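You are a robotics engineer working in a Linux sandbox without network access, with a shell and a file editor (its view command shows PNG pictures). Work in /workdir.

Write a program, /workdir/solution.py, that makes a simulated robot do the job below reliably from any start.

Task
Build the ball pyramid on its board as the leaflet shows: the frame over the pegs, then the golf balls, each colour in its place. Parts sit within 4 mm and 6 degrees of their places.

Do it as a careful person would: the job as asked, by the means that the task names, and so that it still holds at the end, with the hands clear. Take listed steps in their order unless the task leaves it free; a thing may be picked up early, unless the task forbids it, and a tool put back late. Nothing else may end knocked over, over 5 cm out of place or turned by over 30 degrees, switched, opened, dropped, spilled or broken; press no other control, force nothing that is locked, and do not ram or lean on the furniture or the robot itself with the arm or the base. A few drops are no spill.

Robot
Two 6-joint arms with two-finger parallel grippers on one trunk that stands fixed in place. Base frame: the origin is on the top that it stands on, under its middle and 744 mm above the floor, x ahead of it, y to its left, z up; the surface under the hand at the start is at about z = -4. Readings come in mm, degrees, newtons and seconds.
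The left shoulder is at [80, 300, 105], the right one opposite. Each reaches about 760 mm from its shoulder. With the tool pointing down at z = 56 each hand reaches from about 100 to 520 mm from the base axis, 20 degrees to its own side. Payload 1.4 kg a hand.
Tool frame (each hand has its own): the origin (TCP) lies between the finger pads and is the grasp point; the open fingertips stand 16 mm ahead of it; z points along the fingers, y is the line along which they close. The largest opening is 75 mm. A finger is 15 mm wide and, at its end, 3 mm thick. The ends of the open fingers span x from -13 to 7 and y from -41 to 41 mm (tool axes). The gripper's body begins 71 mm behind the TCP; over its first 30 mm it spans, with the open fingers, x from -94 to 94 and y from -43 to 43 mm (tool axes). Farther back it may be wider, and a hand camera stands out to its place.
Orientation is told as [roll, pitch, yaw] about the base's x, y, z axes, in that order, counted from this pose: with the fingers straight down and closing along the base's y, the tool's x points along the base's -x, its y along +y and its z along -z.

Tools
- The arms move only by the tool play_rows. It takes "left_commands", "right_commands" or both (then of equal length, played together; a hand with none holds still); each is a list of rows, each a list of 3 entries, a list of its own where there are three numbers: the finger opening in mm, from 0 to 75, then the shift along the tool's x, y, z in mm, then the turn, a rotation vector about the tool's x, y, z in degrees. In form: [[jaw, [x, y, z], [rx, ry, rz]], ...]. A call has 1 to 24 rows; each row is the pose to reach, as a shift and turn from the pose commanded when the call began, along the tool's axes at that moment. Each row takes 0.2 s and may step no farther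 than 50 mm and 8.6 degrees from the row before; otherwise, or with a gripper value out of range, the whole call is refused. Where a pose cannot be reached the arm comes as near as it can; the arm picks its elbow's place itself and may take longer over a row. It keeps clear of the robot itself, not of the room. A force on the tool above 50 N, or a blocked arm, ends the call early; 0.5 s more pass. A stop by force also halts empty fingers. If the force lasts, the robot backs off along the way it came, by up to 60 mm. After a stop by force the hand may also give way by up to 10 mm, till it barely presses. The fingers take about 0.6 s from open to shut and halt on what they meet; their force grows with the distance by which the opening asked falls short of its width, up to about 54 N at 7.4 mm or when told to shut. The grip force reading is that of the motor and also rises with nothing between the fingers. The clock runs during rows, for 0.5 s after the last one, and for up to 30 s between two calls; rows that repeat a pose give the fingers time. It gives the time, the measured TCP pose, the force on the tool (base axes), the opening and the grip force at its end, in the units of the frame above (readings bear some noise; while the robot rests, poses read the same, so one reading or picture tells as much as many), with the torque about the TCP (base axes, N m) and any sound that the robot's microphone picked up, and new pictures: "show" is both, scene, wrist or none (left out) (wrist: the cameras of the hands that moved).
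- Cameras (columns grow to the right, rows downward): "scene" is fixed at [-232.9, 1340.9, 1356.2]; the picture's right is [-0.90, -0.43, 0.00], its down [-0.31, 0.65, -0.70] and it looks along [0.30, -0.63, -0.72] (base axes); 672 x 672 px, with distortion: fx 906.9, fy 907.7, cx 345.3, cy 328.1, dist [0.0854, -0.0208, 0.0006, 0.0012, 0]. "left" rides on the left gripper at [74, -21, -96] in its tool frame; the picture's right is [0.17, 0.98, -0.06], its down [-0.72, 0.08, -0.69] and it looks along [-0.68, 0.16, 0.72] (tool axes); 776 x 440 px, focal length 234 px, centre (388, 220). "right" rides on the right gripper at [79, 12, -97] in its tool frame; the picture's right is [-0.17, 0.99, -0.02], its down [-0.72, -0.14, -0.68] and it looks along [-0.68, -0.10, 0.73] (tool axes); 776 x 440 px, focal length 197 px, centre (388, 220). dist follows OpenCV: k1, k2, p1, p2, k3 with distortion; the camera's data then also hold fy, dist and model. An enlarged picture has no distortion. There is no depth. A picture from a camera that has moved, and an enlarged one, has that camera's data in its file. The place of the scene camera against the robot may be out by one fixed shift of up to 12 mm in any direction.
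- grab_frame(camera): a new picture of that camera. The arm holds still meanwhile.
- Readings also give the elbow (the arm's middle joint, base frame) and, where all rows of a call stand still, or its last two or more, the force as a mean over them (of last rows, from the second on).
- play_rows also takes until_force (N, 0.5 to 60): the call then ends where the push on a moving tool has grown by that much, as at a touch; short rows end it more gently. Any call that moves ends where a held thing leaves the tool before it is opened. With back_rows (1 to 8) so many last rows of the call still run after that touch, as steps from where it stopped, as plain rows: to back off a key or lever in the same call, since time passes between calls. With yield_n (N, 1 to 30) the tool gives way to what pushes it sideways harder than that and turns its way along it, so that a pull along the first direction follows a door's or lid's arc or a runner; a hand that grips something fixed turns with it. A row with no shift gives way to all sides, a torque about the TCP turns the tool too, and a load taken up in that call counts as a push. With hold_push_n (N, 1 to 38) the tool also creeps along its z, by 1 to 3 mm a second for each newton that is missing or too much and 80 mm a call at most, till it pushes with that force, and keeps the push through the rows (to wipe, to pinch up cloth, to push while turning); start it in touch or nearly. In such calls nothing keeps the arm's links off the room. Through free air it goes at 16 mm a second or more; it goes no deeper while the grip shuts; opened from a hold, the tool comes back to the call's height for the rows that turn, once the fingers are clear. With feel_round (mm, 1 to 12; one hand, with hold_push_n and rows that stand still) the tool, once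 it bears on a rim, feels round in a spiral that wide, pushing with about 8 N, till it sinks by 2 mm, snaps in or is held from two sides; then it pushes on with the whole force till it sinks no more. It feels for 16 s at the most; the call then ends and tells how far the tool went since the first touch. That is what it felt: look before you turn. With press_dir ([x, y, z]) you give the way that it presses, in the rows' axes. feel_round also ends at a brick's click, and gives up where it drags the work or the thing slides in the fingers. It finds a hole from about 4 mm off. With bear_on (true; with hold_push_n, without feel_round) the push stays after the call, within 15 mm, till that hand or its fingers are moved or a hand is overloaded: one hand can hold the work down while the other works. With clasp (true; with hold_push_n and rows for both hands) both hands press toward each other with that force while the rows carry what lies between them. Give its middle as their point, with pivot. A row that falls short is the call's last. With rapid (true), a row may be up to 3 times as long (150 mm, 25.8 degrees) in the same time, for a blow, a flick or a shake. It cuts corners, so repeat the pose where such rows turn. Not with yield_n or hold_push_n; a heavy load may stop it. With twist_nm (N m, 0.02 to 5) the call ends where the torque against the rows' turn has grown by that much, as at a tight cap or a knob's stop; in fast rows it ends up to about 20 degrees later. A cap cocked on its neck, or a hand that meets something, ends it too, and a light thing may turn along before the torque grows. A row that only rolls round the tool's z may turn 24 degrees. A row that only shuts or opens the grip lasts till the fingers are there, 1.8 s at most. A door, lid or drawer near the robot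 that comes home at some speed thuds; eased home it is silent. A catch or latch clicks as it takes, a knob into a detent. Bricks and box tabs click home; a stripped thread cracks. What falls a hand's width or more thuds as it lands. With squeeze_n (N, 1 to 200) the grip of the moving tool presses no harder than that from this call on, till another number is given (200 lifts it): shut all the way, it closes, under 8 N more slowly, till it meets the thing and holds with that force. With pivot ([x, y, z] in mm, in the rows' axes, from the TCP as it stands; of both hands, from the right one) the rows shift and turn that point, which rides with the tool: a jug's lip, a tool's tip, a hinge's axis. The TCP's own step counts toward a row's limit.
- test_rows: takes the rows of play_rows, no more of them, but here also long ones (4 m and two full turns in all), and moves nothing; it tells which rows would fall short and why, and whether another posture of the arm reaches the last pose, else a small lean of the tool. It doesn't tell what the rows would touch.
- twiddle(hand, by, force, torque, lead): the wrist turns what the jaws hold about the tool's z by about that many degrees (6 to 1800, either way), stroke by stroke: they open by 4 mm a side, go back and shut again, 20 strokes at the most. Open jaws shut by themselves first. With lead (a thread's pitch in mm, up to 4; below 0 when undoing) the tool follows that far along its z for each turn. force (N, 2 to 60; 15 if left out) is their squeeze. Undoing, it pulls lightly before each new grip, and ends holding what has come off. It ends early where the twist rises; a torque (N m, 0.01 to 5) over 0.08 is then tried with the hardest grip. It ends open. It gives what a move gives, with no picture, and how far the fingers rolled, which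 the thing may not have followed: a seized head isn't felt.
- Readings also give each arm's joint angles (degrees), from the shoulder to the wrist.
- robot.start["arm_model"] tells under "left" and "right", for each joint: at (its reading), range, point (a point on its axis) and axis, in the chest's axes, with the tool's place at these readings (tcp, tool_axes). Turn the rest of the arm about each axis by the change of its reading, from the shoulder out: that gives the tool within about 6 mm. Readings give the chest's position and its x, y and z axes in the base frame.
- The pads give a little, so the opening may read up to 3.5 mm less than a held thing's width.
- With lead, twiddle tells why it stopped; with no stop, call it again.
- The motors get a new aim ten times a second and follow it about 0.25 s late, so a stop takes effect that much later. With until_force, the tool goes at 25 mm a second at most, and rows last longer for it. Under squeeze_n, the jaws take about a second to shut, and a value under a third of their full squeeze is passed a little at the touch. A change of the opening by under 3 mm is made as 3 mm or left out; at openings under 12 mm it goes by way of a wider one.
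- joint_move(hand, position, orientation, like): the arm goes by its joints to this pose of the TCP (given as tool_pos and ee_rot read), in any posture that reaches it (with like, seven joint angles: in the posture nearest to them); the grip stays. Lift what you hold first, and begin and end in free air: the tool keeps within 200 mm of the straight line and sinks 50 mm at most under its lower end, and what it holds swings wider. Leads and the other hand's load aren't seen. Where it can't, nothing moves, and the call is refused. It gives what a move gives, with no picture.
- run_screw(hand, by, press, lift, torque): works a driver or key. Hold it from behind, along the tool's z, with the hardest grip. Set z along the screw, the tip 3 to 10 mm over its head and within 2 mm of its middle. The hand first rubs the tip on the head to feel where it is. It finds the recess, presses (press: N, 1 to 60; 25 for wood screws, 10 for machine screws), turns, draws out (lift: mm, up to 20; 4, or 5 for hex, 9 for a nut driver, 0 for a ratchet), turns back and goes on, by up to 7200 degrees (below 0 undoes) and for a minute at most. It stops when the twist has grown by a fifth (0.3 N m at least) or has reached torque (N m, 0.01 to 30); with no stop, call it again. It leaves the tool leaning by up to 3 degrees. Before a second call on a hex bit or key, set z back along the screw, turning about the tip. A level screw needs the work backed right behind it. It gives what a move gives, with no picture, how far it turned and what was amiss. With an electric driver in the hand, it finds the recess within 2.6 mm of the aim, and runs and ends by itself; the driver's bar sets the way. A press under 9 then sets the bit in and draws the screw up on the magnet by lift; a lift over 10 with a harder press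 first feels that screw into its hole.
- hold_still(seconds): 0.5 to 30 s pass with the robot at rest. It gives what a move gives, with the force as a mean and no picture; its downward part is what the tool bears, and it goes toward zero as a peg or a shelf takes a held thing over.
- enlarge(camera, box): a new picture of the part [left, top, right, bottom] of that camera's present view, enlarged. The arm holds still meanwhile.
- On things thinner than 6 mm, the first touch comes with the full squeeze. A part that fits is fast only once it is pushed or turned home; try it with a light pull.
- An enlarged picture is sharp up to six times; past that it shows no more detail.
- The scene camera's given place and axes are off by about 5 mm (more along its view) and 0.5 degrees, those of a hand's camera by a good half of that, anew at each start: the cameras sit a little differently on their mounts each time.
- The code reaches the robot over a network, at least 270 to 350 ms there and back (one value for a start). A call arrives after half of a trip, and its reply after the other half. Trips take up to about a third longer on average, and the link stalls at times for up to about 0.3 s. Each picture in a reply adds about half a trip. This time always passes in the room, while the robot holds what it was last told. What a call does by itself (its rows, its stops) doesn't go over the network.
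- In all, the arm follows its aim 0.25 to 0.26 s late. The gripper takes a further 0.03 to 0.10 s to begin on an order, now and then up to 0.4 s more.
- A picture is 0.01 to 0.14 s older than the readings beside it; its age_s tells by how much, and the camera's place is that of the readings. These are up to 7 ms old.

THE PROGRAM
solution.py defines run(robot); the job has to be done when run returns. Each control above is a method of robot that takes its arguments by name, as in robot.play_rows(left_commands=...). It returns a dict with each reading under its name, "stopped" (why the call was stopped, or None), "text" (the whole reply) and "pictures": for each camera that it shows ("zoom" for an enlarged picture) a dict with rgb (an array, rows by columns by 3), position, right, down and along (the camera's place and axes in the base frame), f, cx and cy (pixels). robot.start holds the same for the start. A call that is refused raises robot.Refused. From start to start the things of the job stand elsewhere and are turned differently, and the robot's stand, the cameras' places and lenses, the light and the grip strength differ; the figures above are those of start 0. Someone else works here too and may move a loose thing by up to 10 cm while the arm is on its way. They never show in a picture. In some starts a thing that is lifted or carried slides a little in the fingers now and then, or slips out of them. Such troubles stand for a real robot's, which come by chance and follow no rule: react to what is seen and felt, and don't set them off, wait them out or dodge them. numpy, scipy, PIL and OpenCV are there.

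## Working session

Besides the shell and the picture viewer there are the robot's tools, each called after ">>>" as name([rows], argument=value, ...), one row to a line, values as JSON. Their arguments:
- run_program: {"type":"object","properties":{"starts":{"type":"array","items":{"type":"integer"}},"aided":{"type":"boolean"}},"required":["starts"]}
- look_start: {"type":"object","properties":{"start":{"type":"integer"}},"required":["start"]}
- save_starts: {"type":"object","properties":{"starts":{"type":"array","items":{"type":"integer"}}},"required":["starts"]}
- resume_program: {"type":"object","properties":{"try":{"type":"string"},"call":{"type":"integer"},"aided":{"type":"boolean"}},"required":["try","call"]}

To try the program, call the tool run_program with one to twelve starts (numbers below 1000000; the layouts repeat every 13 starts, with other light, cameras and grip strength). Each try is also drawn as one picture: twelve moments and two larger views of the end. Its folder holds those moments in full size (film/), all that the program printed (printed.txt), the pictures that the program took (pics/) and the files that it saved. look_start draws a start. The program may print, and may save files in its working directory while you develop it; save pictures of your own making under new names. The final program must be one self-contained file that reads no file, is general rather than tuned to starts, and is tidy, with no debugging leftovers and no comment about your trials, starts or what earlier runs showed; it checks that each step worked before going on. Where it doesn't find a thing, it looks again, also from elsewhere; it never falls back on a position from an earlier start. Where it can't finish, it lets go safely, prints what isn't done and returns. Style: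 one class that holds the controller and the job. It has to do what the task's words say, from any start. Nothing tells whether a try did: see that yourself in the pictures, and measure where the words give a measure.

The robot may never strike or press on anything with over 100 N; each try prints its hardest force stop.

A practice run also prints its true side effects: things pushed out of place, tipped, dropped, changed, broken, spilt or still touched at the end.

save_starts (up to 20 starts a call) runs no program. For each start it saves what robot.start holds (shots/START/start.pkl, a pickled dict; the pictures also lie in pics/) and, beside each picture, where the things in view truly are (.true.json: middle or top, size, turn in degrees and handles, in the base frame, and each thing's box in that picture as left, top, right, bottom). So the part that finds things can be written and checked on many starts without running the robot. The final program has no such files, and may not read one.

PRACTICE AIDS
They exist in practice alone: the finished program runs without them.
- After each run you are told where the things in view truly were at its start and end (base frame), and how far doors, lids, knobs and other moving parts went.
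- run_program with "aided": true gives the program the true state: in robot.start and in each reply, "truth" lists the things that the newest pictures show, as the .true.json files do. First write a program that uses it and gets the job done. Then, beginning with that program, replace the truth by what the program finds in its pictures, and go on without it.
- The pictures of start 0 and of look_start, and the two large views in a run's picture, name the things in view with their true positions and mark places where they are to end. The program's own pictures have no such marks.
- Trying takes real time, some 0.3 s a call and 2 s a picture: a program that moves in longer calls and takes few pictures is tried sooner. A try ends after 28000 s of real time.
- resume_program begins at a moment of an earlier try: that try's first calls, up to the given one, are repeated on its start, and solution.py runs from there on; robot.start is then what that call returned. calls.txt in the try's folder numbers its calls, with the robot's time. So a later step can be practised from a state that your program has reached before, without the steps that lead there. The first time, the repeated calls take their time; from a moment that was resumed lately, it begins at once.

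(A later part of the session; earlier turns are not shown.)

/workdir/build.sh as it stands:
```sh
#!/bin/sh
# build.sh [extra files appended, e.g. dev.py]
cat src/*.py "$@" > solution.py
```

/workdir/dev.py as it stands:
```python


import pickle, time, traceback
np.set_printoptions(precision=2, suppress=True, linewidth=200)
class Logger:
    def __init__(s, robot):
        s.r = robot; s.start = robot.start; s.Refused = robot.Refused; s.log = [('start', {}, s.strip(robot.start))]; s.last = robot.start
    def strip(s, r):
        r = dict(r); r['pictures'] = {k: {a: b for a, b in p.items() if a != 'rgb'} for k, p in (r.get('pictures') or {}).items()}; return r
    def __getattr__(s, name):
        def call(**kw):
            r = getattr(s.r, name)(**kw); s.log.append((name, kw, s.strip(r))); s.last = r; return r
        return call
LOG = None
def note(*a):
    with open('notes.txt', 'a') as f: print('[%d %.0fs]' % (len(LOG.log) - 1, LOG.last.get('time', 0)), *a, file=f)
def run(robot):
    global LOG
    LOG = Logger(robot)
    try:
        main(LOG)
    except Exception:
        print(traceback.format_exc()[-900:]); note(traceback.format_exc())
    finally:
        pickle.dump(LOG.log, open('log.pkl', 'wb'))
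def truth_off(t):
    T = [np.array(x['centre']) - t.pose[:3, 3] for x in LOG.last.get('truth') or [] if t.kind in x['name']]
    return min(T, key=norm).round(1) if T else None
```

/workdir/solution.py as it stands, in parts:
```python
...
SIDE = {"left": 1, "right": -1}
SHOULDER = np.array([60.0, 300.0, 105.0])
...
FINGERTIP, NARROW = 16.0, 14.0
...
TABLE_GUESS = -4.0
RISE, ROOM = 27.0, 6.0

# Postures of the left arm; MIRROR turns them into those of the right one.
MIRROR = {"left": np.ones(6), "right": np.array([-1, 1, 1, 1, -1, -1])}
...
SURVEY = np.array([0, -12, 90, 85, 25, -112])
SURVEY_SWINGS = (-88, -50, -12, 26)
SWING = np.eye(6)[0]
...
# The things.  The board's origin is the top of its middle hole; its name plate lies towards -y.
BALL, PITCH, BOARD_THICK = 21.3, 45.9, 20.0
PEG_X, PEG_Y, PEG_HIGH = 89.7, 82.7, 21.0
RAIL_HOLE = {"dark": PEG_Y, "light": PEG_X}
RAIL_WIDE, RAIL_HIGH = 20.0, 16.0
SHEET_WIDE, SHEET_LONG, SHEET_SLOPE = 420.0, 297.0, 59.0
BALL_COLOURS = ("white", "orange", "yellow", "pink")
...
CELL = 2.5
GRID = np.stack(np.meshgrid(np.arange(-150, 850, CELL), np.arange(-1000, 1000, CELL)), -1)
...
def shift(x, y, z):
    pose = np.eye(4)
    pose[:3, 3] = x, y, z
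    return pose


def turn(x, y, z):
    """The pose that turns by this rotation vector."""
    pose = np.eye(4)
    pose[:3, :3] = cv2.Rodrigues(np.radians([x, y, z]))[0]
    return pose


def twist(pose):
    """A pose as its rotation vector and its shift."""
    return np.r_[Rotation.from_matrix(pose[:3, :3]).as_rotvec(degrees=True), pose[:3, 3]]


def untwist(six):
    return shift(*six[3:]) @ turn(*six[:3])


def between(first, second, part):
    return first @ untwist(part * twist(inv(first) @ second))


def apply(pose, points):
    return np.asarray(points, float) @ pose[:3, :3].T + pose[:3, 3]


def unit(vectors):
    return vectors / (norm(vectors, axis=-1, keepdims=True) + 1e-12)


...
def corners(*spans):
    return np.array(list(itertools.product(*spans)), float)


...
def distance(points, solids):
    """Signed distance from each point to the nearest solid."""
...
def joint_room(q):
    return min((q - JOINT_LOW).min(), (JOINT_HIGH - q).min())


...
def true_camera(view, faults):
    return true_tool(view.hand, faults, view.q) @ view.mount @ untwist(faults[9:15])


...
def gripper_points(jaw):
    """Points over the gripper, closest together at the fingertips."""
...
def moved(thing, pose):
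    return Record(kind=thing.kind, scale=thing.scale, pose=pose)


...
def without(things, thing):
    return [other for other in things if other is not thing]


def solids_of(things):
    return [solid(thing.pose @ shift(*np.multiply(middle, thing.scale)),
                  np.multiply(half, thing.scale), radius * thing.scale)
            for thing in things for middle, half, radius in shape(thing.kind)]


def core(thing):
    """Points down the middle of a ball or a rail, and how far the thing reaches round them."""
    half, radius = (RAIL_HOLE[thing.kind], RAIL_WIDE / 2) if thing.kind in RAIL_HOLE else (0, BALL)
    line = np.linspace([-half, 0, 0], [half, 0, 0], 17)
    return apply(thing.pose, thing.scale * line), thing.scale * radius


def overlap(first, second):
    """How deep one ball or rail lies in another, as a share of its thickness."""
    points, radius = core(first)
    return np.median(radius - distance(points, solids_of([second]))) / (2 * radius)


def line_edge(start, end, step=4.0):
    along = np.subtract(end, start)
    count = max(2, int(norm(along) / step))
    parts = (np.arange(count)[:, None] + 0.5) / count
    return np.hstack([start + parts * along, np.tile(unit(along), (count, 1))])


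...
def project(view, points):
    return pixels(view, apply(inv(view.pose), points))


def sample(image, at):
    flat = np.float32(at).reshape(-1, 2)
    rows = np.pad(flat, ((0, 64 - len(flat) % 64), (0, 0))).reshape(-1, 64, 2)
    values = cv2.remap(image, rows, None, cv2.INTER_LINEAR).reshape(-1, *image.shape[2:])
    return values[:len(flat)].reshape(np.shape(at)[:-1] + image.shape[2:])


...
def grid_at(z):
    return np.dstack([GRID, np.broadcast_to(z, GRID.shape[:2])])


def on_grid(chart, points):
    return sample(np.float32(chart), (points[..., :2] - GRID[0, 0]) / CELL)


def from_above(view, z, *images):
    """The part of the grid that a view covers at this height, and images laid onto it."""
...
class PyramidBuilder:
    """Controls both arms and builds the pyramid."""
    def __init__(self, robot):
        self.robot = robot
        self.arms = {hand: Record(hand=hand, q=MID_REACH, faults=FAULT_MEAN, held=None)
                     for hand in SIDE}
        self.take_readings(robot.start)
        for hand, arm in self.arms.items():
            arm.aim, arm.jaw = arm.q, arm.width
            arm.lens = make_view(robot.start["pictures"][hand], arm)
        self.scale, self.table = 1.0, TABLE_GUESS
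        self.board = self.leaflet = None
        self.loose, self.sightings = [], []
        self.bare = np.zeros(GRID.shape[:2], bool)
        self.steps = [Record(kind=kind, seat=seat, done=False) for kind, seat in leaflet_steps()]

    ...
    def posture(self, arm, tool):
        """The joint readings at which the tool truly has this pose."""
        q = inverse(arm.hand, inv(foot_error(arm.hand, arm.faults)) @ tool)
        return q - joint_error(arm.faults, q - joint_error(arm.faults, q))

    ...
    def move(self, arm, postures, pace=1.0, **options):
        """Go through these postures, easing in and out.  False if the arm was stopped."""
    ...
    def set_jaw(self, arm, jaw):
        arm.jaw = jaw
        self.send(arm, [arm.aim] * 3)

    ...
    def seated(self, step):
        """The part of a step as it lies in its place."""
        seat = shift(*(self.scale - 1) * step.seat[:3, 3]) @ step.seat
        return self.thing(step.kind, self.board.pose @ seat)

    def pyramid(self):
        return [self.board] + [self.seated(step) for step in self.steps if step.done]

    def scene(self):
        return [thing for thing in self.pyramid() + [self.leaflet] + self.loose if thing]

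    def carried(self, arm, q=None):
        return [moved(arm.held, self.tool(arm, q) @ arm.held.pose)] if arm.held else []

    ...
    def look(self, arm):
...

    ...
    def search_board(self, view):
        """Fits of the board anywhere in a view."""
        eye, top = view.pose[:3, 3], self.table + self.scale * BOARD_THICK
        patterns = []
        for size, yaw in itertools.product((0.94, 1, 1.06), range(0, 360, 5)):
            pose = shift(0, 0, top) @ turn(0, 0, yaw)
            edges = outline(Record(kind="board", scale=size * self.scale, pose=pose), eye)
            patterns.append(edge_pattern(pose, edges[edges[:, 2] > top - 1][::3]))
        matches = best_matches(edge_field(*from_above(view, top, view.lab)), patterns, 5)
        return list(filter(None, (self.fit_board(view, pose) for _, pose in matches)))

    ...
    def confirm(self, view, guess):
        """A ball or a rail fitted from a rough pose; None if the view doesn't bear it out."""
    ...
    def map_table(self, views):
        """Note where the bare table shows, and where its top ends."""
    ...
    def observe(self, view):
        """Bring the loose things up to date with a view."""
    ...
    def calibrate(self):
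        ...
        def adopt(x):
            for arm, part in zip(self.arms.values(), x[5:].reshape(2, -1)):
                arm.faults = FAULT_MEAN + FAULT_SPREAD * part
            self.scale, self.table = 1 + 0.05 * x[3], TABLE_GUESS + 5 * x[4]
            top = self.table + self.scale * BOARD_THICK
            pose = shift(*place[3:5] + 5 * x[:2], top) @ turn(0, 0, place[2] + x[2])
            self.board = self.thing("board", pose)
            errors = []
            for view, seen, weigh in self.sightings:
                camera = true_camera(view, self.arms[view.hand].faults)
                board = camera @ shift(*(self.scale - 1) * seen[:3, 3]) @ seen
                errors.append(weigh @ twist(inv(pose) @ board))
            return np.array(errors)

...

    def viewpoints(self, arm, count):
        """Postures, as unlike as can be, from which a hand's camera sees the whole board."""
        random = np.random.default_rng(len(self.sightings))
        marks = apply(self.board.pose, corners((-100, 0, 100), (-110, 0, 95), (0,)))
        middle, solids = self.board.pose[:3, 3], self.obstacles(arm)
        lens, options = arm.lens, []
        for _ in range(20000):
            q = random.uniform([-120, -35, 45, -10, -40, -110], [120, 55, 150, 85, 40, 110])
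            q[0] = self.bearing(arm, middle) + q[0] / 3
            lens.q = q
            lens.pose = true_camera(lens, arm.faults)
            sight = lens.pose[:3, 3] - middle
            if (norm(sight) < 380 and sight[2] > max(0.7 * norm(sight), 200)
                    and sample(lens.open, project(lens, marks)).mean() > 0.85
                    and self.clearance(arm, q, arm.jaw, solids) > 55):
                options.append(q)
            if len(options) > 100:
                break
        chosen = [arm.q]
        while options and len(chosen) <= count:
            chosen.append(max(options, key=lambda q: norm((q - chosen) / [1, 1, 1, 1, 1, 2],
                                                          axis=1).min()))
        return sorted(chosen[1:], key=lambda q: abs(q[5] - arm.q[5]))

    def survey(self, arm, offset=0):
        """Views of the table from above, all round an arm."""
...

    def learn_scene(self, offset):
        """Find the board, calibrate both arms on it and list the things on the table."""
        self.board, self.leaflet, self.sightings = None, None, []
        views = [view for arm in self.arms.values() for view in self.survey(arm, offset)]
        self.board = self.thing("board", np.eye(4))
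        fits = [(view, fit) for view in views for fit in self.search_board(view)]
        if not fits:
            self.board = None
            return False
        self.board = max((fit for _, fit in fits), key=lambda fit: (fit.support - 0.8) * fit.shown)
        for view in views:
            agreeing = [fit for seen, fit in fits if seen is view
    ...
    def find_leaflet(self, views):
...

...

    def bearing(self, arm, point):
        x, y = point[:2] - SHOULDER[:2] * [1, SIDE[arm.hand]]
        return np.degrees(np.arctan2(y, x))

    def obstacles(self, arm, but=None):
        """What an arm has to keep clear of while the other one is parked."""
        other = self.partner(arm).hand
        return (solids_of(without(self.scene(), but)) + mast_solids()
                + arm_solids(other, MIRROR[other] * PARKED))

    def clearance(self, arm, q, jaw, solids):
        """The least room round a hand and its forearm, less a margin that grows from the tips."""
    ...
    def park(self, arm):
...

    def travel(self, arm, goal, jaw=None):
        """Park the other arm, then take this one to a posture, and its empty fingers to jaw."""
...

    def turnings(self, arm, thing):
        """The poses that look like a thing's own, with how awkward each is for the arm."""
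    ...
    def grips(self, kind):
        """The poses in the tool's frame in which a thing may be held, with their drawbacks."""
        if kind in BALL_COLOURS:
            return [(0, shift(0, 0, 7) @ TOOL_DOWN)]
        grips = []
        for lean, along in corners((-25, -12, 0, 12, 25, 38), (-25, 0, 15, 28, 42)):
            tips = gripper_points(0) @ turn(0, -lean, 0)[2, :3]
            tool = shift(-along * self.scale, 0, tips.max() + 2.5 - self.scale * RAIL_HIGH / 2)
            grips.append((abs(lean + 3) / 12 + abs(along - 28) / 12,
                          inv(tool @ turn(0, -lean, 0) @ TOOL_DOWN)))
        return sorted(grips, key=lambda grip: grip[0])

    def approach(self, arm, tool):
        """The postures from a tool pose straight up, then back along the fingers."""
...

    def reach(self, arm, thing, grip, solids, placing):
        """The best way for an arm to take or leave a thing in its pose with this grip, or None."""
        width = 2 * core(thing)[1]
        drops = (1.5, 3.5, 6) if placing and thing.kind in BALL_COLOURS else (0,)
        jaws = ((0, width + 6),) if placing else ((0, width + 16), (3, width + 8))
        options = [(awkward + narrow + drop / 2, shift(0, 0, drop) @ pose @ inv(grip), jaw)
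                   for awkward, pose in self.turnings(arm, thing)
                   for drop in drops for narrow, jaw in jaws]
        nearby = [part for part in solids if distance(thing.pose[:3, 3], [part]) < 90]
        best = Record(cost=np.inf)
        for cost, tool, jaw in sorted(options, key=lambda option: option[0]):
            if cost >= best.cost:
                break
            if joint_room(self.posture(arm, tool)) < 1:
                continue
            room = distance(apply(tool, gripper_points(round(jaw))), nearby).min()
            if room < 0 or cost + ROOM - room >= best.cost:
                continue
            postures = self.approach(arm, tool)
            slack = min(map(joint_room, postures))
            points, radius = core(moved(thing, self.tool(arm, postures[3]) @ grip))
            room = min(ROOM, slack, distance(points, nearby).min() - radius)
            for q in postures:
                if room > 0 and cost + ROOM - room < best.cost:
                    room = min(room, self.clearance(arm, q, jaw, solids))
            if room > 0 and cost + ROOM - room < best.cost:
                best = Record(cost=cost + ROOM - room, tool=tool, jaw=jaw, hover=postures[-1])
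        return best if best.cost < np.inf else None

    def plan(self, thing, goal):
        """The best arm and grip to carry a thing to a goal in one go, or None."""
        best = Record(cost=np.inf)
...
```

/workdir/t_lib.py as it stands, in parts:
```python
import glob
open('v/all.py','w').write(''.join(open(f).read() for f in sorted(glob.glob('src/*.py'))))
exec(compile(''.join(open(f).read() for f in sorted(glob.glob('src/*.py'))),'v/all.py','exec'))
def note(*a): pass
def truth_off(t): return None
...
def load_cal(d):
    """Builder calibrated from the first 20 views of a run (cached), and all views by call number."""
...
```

View /workdir/v/a.png

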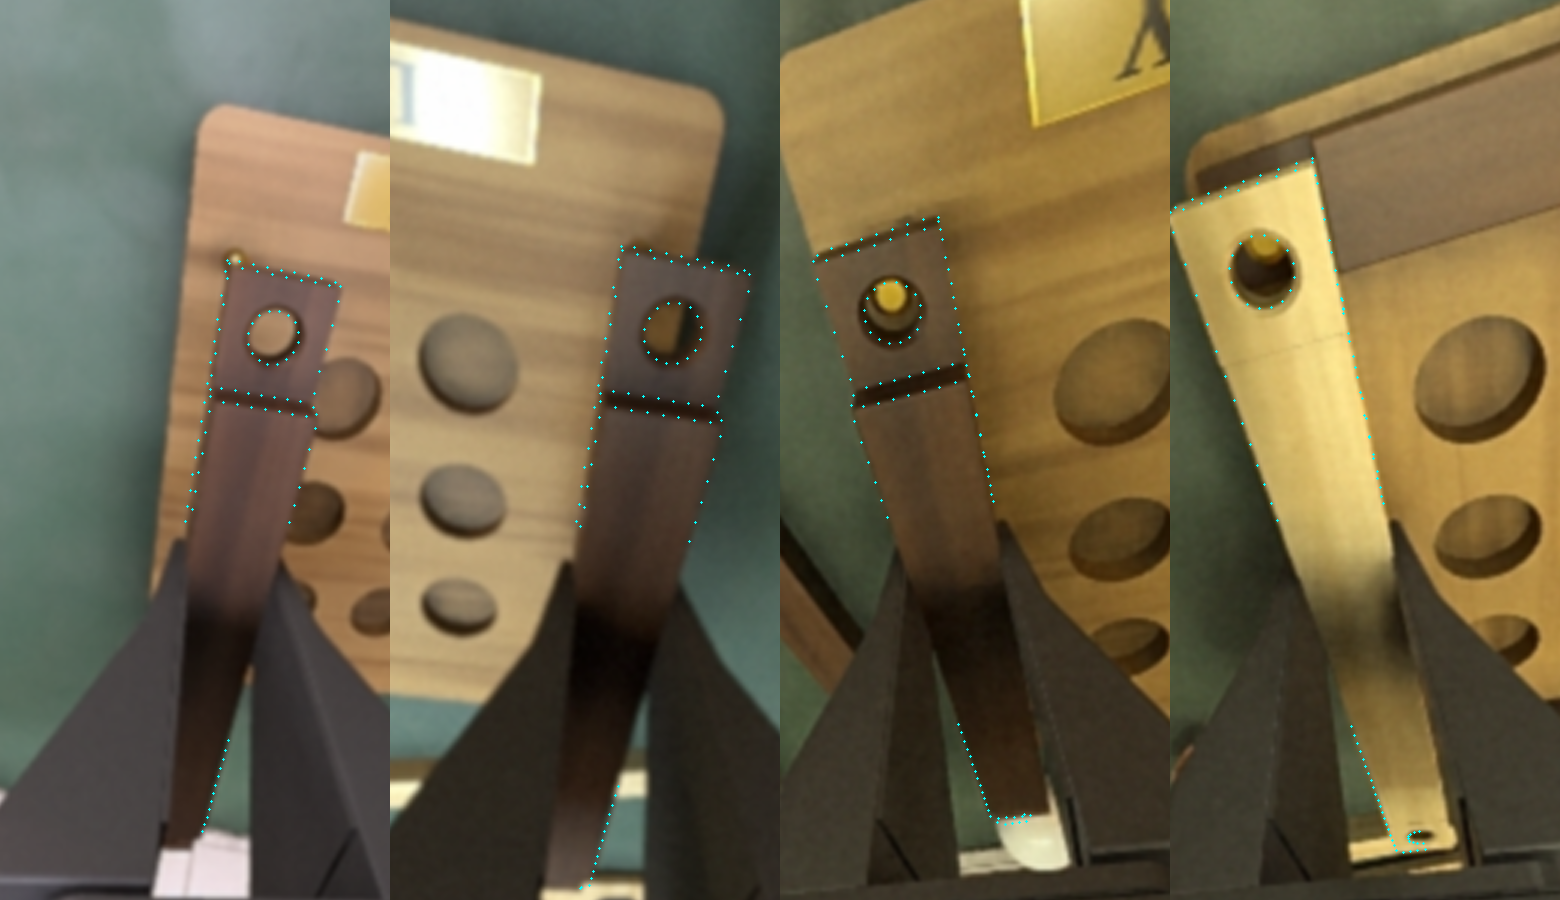

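```bash
cd /workdir && cat > ed.py <<'E'
import re,glob
def sub(a,b):
    F=[f for f in sorted(glob.glob('src/*.py')) if a in open(f).read()]
    assert len(F)==1 and open(F[0]).read().count(a)==1,(F,a)
    s=open(F[0]).read();open(F[0],'w').write(s.replace(a,b))
def redef(name,text):
    """Replace a function or method by name."""
    for f in sorted(glob.glob('src/*.py')):
        s=open(f).read();m=re.search(r'^( *)def %s\(.*\n(?:\n*\1 .*\n)*'%name,s,re.M)
        if m: open(f,'w').write(s[:m.start()]+text+s[m.end()+(0 if text else 1):]);return
    assert 0,name
E
python3 - <<'E'
from ed import *
sub('BALL, PITCH, BOARD_THICK = 21.3, 45.9, 20.0','BALL, PITCH, BOARD_THICK, BOARD_HIGH = 21.3, 45.9, 20.0, 21.5')
sub('eye, top = view.pose[:3, 3], self.table + self.scale * BOARD_THICK','eye, top = view.pose[:3, 3], self.table + self.scale * BOARD_HIGH')
sub('top = self.table + self.scale * BOARD_THICK','top = self.table + self.scale * BOARD_HIGH')
sub('tips.max() + 2.5 -','tips.max() + 3.5 -')
sub('SURVEY_SWINGS = (-88, -50, -12, 26)','SURVEY_SWINGS, SURVEY_OFFSETS = (-88, -50, -12, 26), (0, 19, -19, 45)')
redef('glide','''    def follow(self, arm, tools, pace):
        """Go through these tool poses, making up for the lag that friction leaves in the joints."""
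        lag = np.clip(arm.aim - arm.q, -1, 1)
        return self.move(arm, [self.posture(arm, tool) + lag for tool in tools], pace)

    def glide(self, arm, tool, within):
        """Go slowly and straight to a tool pose.  Returns how far from it the TCP ends."""
        for _ in range(3):
            line = [between(self.tool(arm), tool, part / 4) for part in (1, 2, 3, 4)]
            if not self.follow(arm, line, 0.3):
                return np.inf
            off, askew = (self.tool(arm) - tool)[:3, 3], twist(self.tool(arm) @ inv(tool))[2]
            note('   glide', off, round(askew, 2), 'F', LOG.last[arm.hand + '_force'])  #DEV
            if norm([*off[:2], off[2] / 3, 2 * askew]) < within or norm(off) > 7:
                break
        return norm(off)
''')
redef('viewpoints','''    def lookouts(self, arm):
        """Some postures, clear of everything, from which a hand's camera sees the whole board."""
        marks = apply(self.board.pose, corners((-100, 0, 100), (-110, 0, 95), (0,)))
        middle, solids = self.board.pose[:3, 3], self.obstacles(arm)
        lens, options = arm.lens, []
        for _ in range(20000):
            q = self.random.uniform([-120, -35, 45, -10, -40, -110], [120, 55, 150, 85, 40, 110])
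            q[0] = self.bearing(arm, middle) + q[0] / 3
            lens.q = q
            lens.pose = true_camera(lens, arm.faults)
            sight = lens.pose[:3, 3] - middle
            if (norm(sight) < 380 and sight[2] > max(0.7 * norm(sight), 200)
                    and sample(lens.open, project(lens, marks)).mean() > 0.85
                    and self.clearance(arm, q, arm.jaw, solids) > 55):
                options.append(Record(q=q, eye=lens.pose[:3, 3]))
            if len(options) > 100:
                break
        return options

    def viewpoints(self, arm, count):
        """Lookouts that are as unlike as can be."""
        options, chosen = [lookout.q for lookout in self.lookouts(arm)], [arm.q]
        while options and len(chosen) <= count:
            gaps = norm((np.array(options)[:, None] - chosen) / [1, 1, 1, 1, 1, 2], axis=2)
            chosen.append(options[gaps.min(1).argmax()])
        return sorted(chosen[1:], key=lambda q: abs(q[5] - arm.q[5]))
''')
sub('''        self.loose, self.sightings = [], []
''','''        self.loose, self.sightings = [], []
        self.random, self.offsets = np.random.default_rng(0), itertools.cycle(SURVEY_OFFSETS)
''')
redef('survey','''    def survey(self):
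        """Views of the table from above, all round both arms; from other places each time."""
        offset = next(self.offsets)
        return [self.look(arm) for arm in self.arms.values() for swing in SURVEY_SWINGS
                if self.travel(arm, MIRROR[arm.hand] * (SURVEY + (swing + offset) * SWING), NARROW)]
''')
sub('def learn_scene(self, offset):','def learn_scene(self):')
sub('[view for arm in self.arms.values() for view in self.survey(arm, offset)]','self.survey()')
sub('''    def pyramid(self):
        return [self.board] + [self.seated(step) for step in self.steps if step.done]
''','''    def pyramid(self, but=None):
        return [self.board] + [self.seated(step) for step in without(self.steps, but) if step.done]
''')
sub('''def line_edge(''','''def misplacement(thing, pose):
    """How far each end of a rail, or a ball's middle, lies from where it would in this pose."""
    return (core(thing)[0] - core(moved(thing, pose))[0])[[0, -1]]


def parallax(rail, eye):
    """The least angle by which a rail's edges move for the eye when it rises by its tab's height."""
    sights = core(rail)[0][[0, -1]] - eye
    upright = abs(unit(np.cross(*sights))[2])
    return np.degrees(RAIL_HIGH / 2 * upright / norm(sights, axis=1).max())


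def line_edge(''')
redef('bearing','''    def bearing(self, arm, point):
        x, y = point[:2] - SHOULDER[:2] * [1, SIDE[arm.hand]]
        return np.degrees(np.arctan2(y, x))

    def stretch(self, arm, thing):
        return norm(thing.pose[:2, 3] - SHOULDER[:2] * [1, SIDE[arm.hand]])

    def nearest_arm(self, thing):
        return min(self.arms.values(), key=lambda arm: self.stretch(arm, thing))
''')
redef('reach','''    def reach(self, arm, thing, grip, solids, placing):
        """The best way for an arm to take or leave a thing in its pose with this grip, or None."""
        width = 2 * core(thing)[1]
        drops = (0, 2, 4, 7) if placing else (0,)
        jaws = ((0, width + 12), (0.5, width + 6)) if placing else ((0, width + 16), (3, width + 8))
        options = [(awkward + narrow + drop / 2, shift(0, 0, drop) @ pose @ inv(grip), jaw)
                   for awkward, pose in self.turnings(arm, thing)
                   for drop in drops for narrow, jaw in jaws]
        nearby = [part for part in solids if distance(thing.pose[:3, 3], [part]) < 90]
        best = Record(cost=np.inf)
        for cost, tool, jaw in sorted(options, key=lambda option: option[0]):
            if cost >= best.cost:
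                break
            if joint_room(self.posture(arm, tool)) < 1:
                continue
            hand = apply(tool, gripper_points(round(jaw)))
            cost += 4 * (on_grid(self.bare, hand[hand[:, 2] < self.table + TRAY_HIGH]) < 1).any()
            room = distance(hand, nearby).min()
            if room < 0 or cost + ROOM - room >= best.cost:
                continue
            postures = self.approach(arm, tool)
            slack = min(map(joint_room, postures))
            points, radius = core(moved(thing, self.tool(arm, postures[3]) @ grip))
            room = min(ROOM, slack, distance(points, nearby).min() - radius)
            for q in postures:
                if room > 0 and cost + ROOM - room < best.cost:
                    room = min(room, self.clearance(arm, q, jaw, solids))
            if room > 0 and cost + ROOM - room < best.cost:
                best = Record(cost=cost + ROOM - room, tool=tool, jaw=jaw, hover=postures[-1])
        return best if best.cost < np.inf else None
''')
sub('RAIL_WIDE, RAIL_HIGH = 20.0, 16.0','RAIL_WIDE, RAIL_HIGH, TRAY_HIGH = 20.0, 16.0, 10.0')
redef('on_grid','''def on_grid(chart, points):
    """What a chart over the grid holds under these points."""
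    cells = np.int32(np.rint((points[..., :2] - GRID[0, 0]) / CELL))
    return chart[tuple(np.clip(cells[..., ::-1], 0, np.subtract(chart.shape, 1)).T)]
''')
sub("cost += 4 * (on_grid(self.bare, hand[hand[:, 2] < self.table + TRAY_HIGH]) < 1).any()","cost += 4 * (not on_grid(self.bare, hand[hand[:, 2] < self.table + TRAY_HIGH]).all())")
redef('plan','''    def plan(self, thing, goals, limit):
        """The best arm and grip to carry a thing to one of the goals, or None within the limit."""
        best = Record(cost=limit)
        for arm in self.arms.values():
            solids = self.obstacles(arm, thing)
            within = [goal for goal in goals
                      if max(self.stretch(arm, thing), self.stretch(arm, goal)) < 730]
            for cost, grip in self.grips(thing.kind):
                taking = within and cost < best.cost and self.reach(arm, thing, grip, solids, False)
                for goal in within if taking else ():
                    leaving = self.reach(arm, goal, grip, solids, True)
                    if leaving and cost + taking.cost + leaving.cost < best.cost:
                        best = Record(cost=cost + taking.cost + leaving.cost, arm=arm, grip=grip,
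                                      thing=thing, goal=goal)
        return best if best.cost < limit else None

    def free_spots(self, thing, near):
        """A thing as it would lie at some bare places of the table, the nearest to a point first."""
        ball = thing.kind in BALL_COLOURS
        room = CELL * cv2.distanceTransform(np.pad(np.uint8(self.bare), 1), cv2.DIST_L2, 3)
        middles = grid_at(self.table + self.scale * (BALL if ball else RAIL_HIGH / 2))[::8, ::8]
        solids, spots = solids_of(without(self.scene(), thing)), []
        for middle in sorted(middles.reshape(-1, 3), key=lambda middle: norm(middle[:2] - near)):
            for yaw in (0,) if ball else (0, 30, -30, 60, -60, 90):
                spot = moved(thing, shift(*middle) @ turn(0, 0, yaw))
                points, radius = core(spot)
                if (on_grid(room[1:-1, 1:-1], points).min() > radius + 20
                        and distance(points, solids + solids_of(spots)).min() > radius + 25):
                    spots.append(spot)
            if len(spots) >= 5:
                break
        return spots
''')
sub('''        return self.thing(step.kind, self.board.pose @ seat)
''','''        return Record(kind=step.kind, scale=self.scale, pose=self.board.pose @ seat, step=step)
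''')
E
cat > src/60_job.py <<'E'
    # ------------------------------------------------------------ checking

    def locate_board(self, view):
        """Correct the board's pose from a view that shows a part of it."""
        level = untwist(twist(self.board.pose) * [0, 0, 1, 1, 1, 0])
        level[2, 3] = self.table + self.scale * BOARD_HIGH
        group = [moved(thing, level @ inv(self.board.pose) @ thing.pose) for thing in self.pyramid()]
        fit = self.fit(view, group, self.loose, (0.05, 0.05, 2, 5, 5, 0.5), 7, 3)
        note('  board', twist(inv(self.board.pose) @ fit.pose), 'sup %.2f' % fit.support, fit.shown)  #DEV
        if fit.support > 0.6 and fit.shown > 60:
            self.board = fit
        return self.board is fit

    def ball_sits(self, view, step):
        """Whether a step's ball is in its place, or None if the view can't tell."""
        ball = self.seated(step)
        fit = self.confirm(view, ball)
        if fit:
            return norm((fit.pose - ball.pose)[:3, 3] * [1, 1, 0.5]) < 6
        shades = self.shades(view, ball, step.kind, self.pyramid(but=step))
        return False if len(shades) > 15 and shades.mean() < 0.2 else None

    def rail_sits(self, view, step):
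        """Whether a step's rail is right down on its pegs, or None if the view can't tell."""
        rail, fits = self.seated(step), []
        if parallax(rail, view.pose[:3, 3]) < 0.5:
            return None
        for first, second in corners((0, 8, 15), (0, 8, 15)):
            slope = np.degrees((first - second) / 2 / RAIL_HOLE[step.kind])
            guess = moved(rail, rail.pose @ shift(0, 0, (first + second) / 2) @ turn(0, slope, 0))
            fits.append(self.fit(view, [guess], self.pyramid(but=step),
                                 (0.05, 0.3, 0.1, 0.5, 0.2, 0.3), 2.5))
        fit = max(fits, key=lambda fit: fit.support)
        note('  rail', step.kind, 'par %.2f' % parallax(rail, view.pose[:3, 3]), np.array([f.support for f in fits]), misplacement(fit, rail.pose)[:, 2], truth_off(rail))  #DEV
        return fits[0].support > max(0.55, fit.support - 0.03)

    def judge(self, view, steps):
        for step in steps:
            sits = (self.ball_sits if step.kind in BALL_COLOURS else self.rail_sits)(view, step)
            note('  JUDGED', step.kind, sits) if sits is not None and sits != step.done else None  #DEV
            step.done = step.done if sits is None else sits
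            if step.done:
                self.loose = [thing for thing in self.loose
                              if overlap(thing, self.seated(step)) < 0.4]

    def inspect(self):
        """Look the board over from two places.  False if it wasn't seen where it stood."""
        arm, seen = self.nearest_arm(self.board), False
        balls = [step for step in self.steps if step.kind in BALL_COLOURS]
        rails = [step for step in self.steps if step.kind in RAIL_HOLE]
        laid = [self.seated(step) for step in rails if step.done][-2:]
        if laid and not any(step.done for step in balls):
            lookouts = self.lookouts(arm)
            postures = [max(lookouts, key=lambda lookout: parallax(rail, lookout.eye)).q
                        for rail in laid if lookouts]
        else:
            postures, rails = self.viewpoints(arm, 2), []
        for q in postures:
            view = self.travel(arm, q, NARROW) and self.look(arm)
            if view and self.locate_board(view):
                seen = True
                self.judge(view, rails + balls)
                self.observe(view)
        return seen

    def search(self):
        """Look the whole table over again."""
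        note('SEARCH')  #DEV
        views = self.survey()
        if not any([self.locate_board(view) for view in views]):
            fits = [fit for view in views for fit in self.search_board(view)]
            self.board = max(fits, key=lambda fit: fit.support * fit.shown, default=self.board)
        self.inspect()
        self.map_table(views)
        for view in views:
            self.observe(view)
        note(' found', ''.join(sorted(t.kind[0] for t in self.loose)))  #DEV

    # ------------------------------------------------------------ picking and placing

    def holds(self, arm):
        """Whether the fingers are still kept apart by the thing that they took."""
        if arm.held and not -6 < arm.width - 2 * core(arm.held)[1] < 3:
            note('  LOST', arm.width, self.tool(arm)[:3, 3])  #DEV
            arm.held = None
        return arm.held is not None

    def withdraw(self, arm):
        return self.move(arm, self.approach(arm, self.tool(arm))[1:], pace=0.5)

    def pick(self, arm, thing, grip):
        """Look at a thing from close by, grip it and lift it."""
        for looks in range(4):
            way = self.reach(arm, thing, grip, self.obstacles(arm, thing), False)
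            if way and looks and abs(way.hover - arm.aim).max() < 9:
                break
            if not (way and looks < 3 and self.travel(arm, way.hover, way.jaw)):
                return False
            view = self.look(arm)
            was = thing.pose  #DEV
            self.observe(view)
            note('  hover', thing.kind, 'seen', thing.view is view, thing.pose[:3, 3], 'moved', (thing.pose - was)[:3, 3], 'sup %.2f' % thing.support, thing.shown, 'truth', truth_off(thing))  #DEV
            if thing.view is not view:
                self.loose = without(self.loose, thing)
                return False
        arm.jaw = way.jaw
        if self.glide(arm, shift(0, 0, RISE) @ way.tool, 3) < 7:
            fit = self.fit(self.look(arm), [thing], without(self.scene(), thing),
                           (0.05, 0.05, 0.3, 2, 2, 0.3), 5)
            note('  rise', (fit.pose - thing.pose)[:3, 3], 'sup %.2f' % fit.support, fit.shown)  #DEV
            tool = fit.pose @ inv(thing.pose) @ way.tool
            if fit.support > 0.4 and self.glide(arm, tool, 2) < 5:
                self.set_jaw(arm, 0)
                arm.held = moved(thing, grip)
                note('  width', arm.width, round(2 * core(thing)[1], 1), (self.tool(arm) - tool)[:3, 3])  #DEV
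                if self.holds(arm):
                    self.loose = without(self.loose, thing)
                else:
                    self.set_jaw(arm, way.jaw)
        self.withdraw(arm)
        return self.holds(arm)

    def measure_load(self, arm, view):
        """Correct the pose of the held thing, which may have slid in the fingers."""
        view.load = []
        ball = arm.held.kind in BALL_COLOURS
        spread = (0.1, 0.1, 0.1, 3, 1, 3) if ball else (0.1, 1, 0.5, 8, 1, 0.7)
        fits = [self.fit(view, self.carried(arm), [], spread, reach, 3) for reach in (5, 10, 20)]
        fit = max(fits, key=lambda fit: fit.support)
        note('  load', twist(inv(arm.held.pose) @ inv(self.tool(arm)) @ fit.pose), np.array([f.support for f in fits]), fit.shown)  #DEV
        if fit.support > 0.5:
            arm.held.pose = inv(self.tool(arm)) @ fit.pose
        view.load = self.carried(arm)
        return fit.support > 0.5

    def take_aim(self, arm):
        """Measure the held part and the board in one picture."""
        view = self.look(arm)
        return self.holds(arm) and self.measure_load(arm, view) and self.locate_board(view)

    def seat_rail(self, arm, seat):
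        """Lower a rail over its pegs.  It leans outwards and rocks, so that the laps clear."""
        def height():
            return (self.carried(arm)[0].pose - seat)[2, 3] / self.scale

        to_tool = inv(arm.held.pose)
        self.glide(arm, seat @ shift(0, 0, RAIL_HIGH / 2 - 1) @ to_tool, 3)
        note('  engaged', round(height(), 1))  #DEV
        outwards = 3.5 * np.sign(seat[:3, 1] @ (seat - self.board.pose)[:3, 3])
        for sway in (0, 4, 7, 7):
            if not self.holds(arm) or height() > 13:
                return False
            rocking = [shift(-end * sway, outwards, 0) @ turn(0, end * sway / 3, 0)
                       for end in (1, -1, 1, 0)]
            tools = [seat @ shift(0, 0, -2) @ rock @ to_tool for rock in rocking]
            self.move(arm, [self.posture(arm, tool) for tool in tools], pace=0.07)
            note('  seat', sway, round(height(), 1), twist(inv(seat) @ self.carried(arm)[0].pose), 'F', LOG.last[arm.hand + '_force'])  #DEV
            if height() < 2.5:
                break
        return True

    def release(self, arm, jaw):
        self.set_jaw(arm, jaw)
        arm.held = None
        self.withdraw(arm)

    def place(self, arm, step):
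        """Set the held part into its place on the board, and see whether it sits."""
        for looks in range(4):
            way = self.reach(arm, self.seated(step), arm.held.pose, self.obstacles(arm), True)
            if way and looks and abs(way.hover - arm.aim).max() < 9:
                break
            if not (way and looks < 3 and self.travel(arm, way.hover) and self.take_aim(arm)):
                return False
        note('  way %.1f' % way.cost, way.hover, 'drop %.0f' % (way.tool @ arm.held.pose - self.seated(step).pose)[2, 3])  #DEV
        on_board = inv(self.board.pose) @ way.tool @ arm.held.pose
        for _ in range(4):
            self.glide(arm, shift(0, 0, RISE) @ self.board.pose @ on_board @ inv(arm.held.pose), 1.3)
            if not self.take_aim(arm):
                return False
            seat = self.board.pose @ on_board
            off = misplacement(self.carried(arm)[0], seat)
            note('  off', off[0], off[-1])  #DEV
            if norm(off[:, :2], axis=1).max() < 2:
                break
        if step.kind in RAIL_HOLE:
            seat[2, 3] = self.seated(step).pose[2, 3]
            if not self.seat_rail(arm, seat):
                return False
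        elif self.glide(arm, seat @ inv(arm.held.pose), 2.5) > 9:
            return False
        self.release(arm, way.jaw)
        step.done = True
        view = self.look(arm)
        if self.locate_board(view):
            self.judge(view, [step])
            self.observe(view)
        note('  placed', step.done, 'truth', truth_off(self.seated(step)))  #DEV
        return step.done

    def lay_down(self, arm, spots):
        """Lay the held thing on the table, at the first of these spots that the arm can reach."""
        for spot in spots:
            way = self.holds(arm) and self.reach(arm, spot, arm.held.pose, self.obstacles(arm), True)
            if way and self.travel(arm, way.hover):
                self.observe(self.look(arm))
                points, radius = core(spot)
                if distance(points, solids_of(self.scene())).min() > radius + 15:
                    self.glide(arm, shift(0, 0, RISE) @ way.tool, 4)
                    self.glide(arm, shift(0, 0, -1.5) @ way.tool, 3)
                    self.release(arm, way.jaw)
                    self.observe(self.look(arm))

    # ------------------------------------------------------------ the job

    def open_steps(self):
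        """The steps that come next: those of one kind, but the middle ball on its own."""
        undone = [step for step in self.steps if not step.done]
        if undone and not undone[0].seat[:2, 3].any():
            return undone[:1]
        return [step for step in undone if step.kind == undone[0].kind]

    def next_move(self):
        """A plan to seat a part or, failing that, to bring one within reach or out of the way."""
        def remoteness(thing):
            return norm((thing.pose - self.board.pose)[:2, 3])

        def gap(thing, others):
            points, radius = core(thing)
            return distance(points, solids_of(without(others, thing))).min() - radius

        seats = [self.seated(step) for step in self.open_steps()]
        parts = sorted((thing for thing in self.loose if thing.kind == seats[0].kind),
                       key=lambda thing: (remoteness(thing) > 120, -remoteness(thing)))
        blockers = [thing for thing in self.loose if gap(thing, seats + parts) < 8]
        builder = self.nearest_arm(self.board)
        for limit in (EASY, np.inf):
            for part in parts:
                free = [seat for seat in seats if gap(seat, without(self.loose, part)) > -2]
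                plan = self.plan(part, free, limit)
                if plan:
                    return plan
            awkward = [part for part in parts if self.stretch(builder, part) > 520]
            for thing in awkward if limit == EASY else blockers + parts:
                plan = self.plan(thing, self.free_spots(thing, HANDOVER), np.inf)
                if plan:
                    return plan
        return None

    def advance(self):
        """Make one move.  True if it has put a part in its place."""
        plan = self.next_move()
        note('STEP', plan and (plan.thing.kind, plan.arm.hand, plan.thing.pose[:3, 3], plan.goal.pose[:3, 3], round(float(plan.cost), 1)))  #DEV
        if not plan:
            self.search()
            return False
        arm, step = plan.arm, getattr(plan.goal, "step", None)
        if not self.pick(arm, plan.thing, plan.grip):
            note(' PICK FAILED')  #DEV
            return False
        if not step:
            self.lay_down(arm, [plan.goal])
        elif self.place(arm, step):
            if step.kind in RAIL_HOLE and self.open_steps()[0].kind != step.kind:
                self.inspect()
            return step.done
        note(' PLACE FAILED') if step else None  #DEV
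        self.let_go(arm)
        if step and not self.inspect():
            self.search()
        return False

    def let_go(self, arm):
        if self.holds(arm):
            self.withdraw(arm)
            self.lay_down(arm, self.free_spots(arm.held, self.tool(arm)[:2, 3]))

    def build(self):
        """Work until the pyramid stands, or until it no longer grows."""
        if not any(self.learn_scene() for _ in SURVEY_OFFSETS):
            return
        most, setbacks = 0, 0
        while setbacks < PATIENCE and self.open_steps():
            if self.advance() and not self.open_steps() and not self.inspect():
                self.search()
            count = sum(step.done for step in self.steps)
            most, setbacks = (count, 0) if count > most else (most, setbacks + 1)

    def finish(self):
        """Put down what is held, draw the hands back and say what is left to do."""
        for arm in self.arms.values():
            self.let_go(arm)
            self.park(arm)
        left = [step.kind + (" rail" if step.kind in RAIL_HOLE else " ball")
                for step in self.steps if not step.done]
        print("Not in place: " + ", ".join(left) if left else "The pyramid is built.")


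E
python3 - <<'E'
from ed import *
sub('RISE, ROOM = 27.0, 6.0','RISE, ROOM = 27.0, 6.0\nEASY, PATIENCE, HANDOVER = 12.0, 12, (330, 0)')
E
cat > x3.py <<'E'
def main(robot):
    b = PyramidBuilder(robot)
    b.build()
    b.finish()
E
./build.sh dev.py x3.py; python3 -m pyflakes solution.py 2>&1 | head; cat > t_x.py <<'E'
from t_lib import *
b,V=load_cal('runs/010_start17');V=list(V.values())[:20];b.find_leaflet(V);b.map_table(V)
for v in V:b.observe(v)
print(b.table)
while b.open_steps():
    t=time.time();p=b.next_move();print(p and (p.thing.kind,p.arm.hand,p.thing.pose[:2,3],p.goal.pose[:3,3],p.cost),'%.1f'%(time.time()-t))
    if not p:break
    if hasattr(p.goal,'step'): p.goal.step.done=True;b.loose=without(b.loose,p.thing)
    else: p.thing.pose=p.goal.pose
t=time.time();print([s.pose[:3,3] for s in b.free_spots(b.thing('dark',np.eye(4)),HANDOVER)],time.time()-t)
E
python3 t_x.py
```

```text
python3.13: No module named pyflakes
-2.6472037976735323
('dark', 'right', array([ 302.21, -106.1 ]), array([ 305.09, -362.78,   27.47]), np.float64(1.7500085830688477)) 0.4
('dark', 'right', array([ 333.2 , -423.82]), array([ 307.07, -169.81,   27.47]), np.float64(1.7500123977661133)) 0.1
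('light', 'right', array([409.38, -53.15]), array([ 395.03, -267.2 ,   27.47]), np.float64(2.750004768371582)) 0.4
('light', 'right', array([ 350.78, -492.97]), array([ 217.12, -265.38,   27.47]), np.float64(1.7499933242797852)) 0.1
('white', 'right', array([ 537.73, -681.08]), array([ 306.08, -266.29,   35.11]), np.float64(2.262150764465332)) 0.2
('white', 'right', array([ 108.21, -626.07]), array([ 355.45, -266.8 ,   35.11]), np.float64(0.26215457916259766)) 0.6
('white', 'right', array([148.33, 107.69]), array([ 256.71, -265.79,   35.11]), np.float64(0.8166666666666664)) 2.8
('white', 'right', array([ 492.55, -493.36]), array([ 306.58, -216.92,   35.11]), np.float64(1.892185910542806)) 0.5
('white', 'right', array([ 475.47, -358.82]), array([ 305.57, -315.66,   35.11]), np.float64(2.3124622344970707)) 0.3
('orange', 'right', array([560.04,  84.76]), array([ 354.95, -316.17,   35.11]), np.float64(7.098933128021862)) 10.3
('orange', 'right', array([ 593.51, -573.42]), array([ 256.2 , -315.16,   35.11]), np.float64(7.182470802307129)) 4.3
('orange', 'right', array([  73.15, -138.45]), array([ 355.96, -217.42,   35.11]), np.float64(6.044837831797904)) 5.8
('orange', 'right', array([ 485.62, -152.59]), array([ 257.21, -216.41,   35.11]), np.float64(6.018626411102916)) 3.1
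('yellow', 'right', array([ 280.35, -759.52]), array([ 330.51, -291.23,   64.8 ]), np.float64(1.730629320445364)) 0.7
('yellow', 'right', array([298.18, 206.85]), array([ 281.14, -290.72,   64.8 ]), np.float64(2.0019070660101432)) 3.5
('yellow', 'right', array([214.92, 189.07]), array([ 331.02, -241.86,   64.8 ]), np.float64(3.950981189953125)) 2.5
('yellow', 'right', array([  35.84, -564.68]), array([ 281.65, -241.35,   64.8 ]), np.float64(8.495907656016655)) 2.4
('pink', 'right', array([469.98, 195.35]), array([ 306.08, -266.29,   94.49]), np.float64(3.083333333333333)) 0.7
[array([170.  , -20.  ,   5.96]), array([110.  ,   0.  ,   5.96]), array([410.  , 220.  ,   5.96]), array([610.  ,   0.  ,   5.96]), array([330.  , 280.  ,   5.96])] 0.15185856819152832
```

```bash
cd /workdir && wc -l src/*.py && ./build.sh dev.py x3.py && python3 -c "import ast;ast.parse(open('solution.py').read());print('ok')" && grep -n "def " src/60_job.py
ls runs | tail -5
```

```text
  380 src/10_head.py
  181 src/20_pictures.py
   87 src/30_moving.py
  290 src/40_seeing.py
  166 src/50_planning.py
  298 src/60_job.py
 1402 total
ok
3:    def locate_board(self, view):
14:    def ball_sits(self, view, step):
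23:    def rail_sits(self, view, step):
37:    def judge(self, view, steps):
46:    def inspect(self):
66:    def search(self):
81:    def holds(self, arm):
88:    def withdraw(self, arm):
91:    def pick(self, arm, thing, grip):
123:    def measure_load(self, arm, view):
136:    def take_aim(self, arm):
141:    def seat_rail(self, arm, seat):
143:        def height():
162:    def release(self, arm, jaw):
167:    def place(self, arm, step):
201:    def lay_down(self, arm, spots):
216:    def open_steps(self):
223:    def next_move(self):
225:        def remoteness(thing):
228:        def gap(thing, others):
250:    def advance(self):
273:    def let_go(self, arm):
278:    def build(self):
289:    def finish(self):
009_start9
010_start10
010_start13
010_start17
010_start9
```

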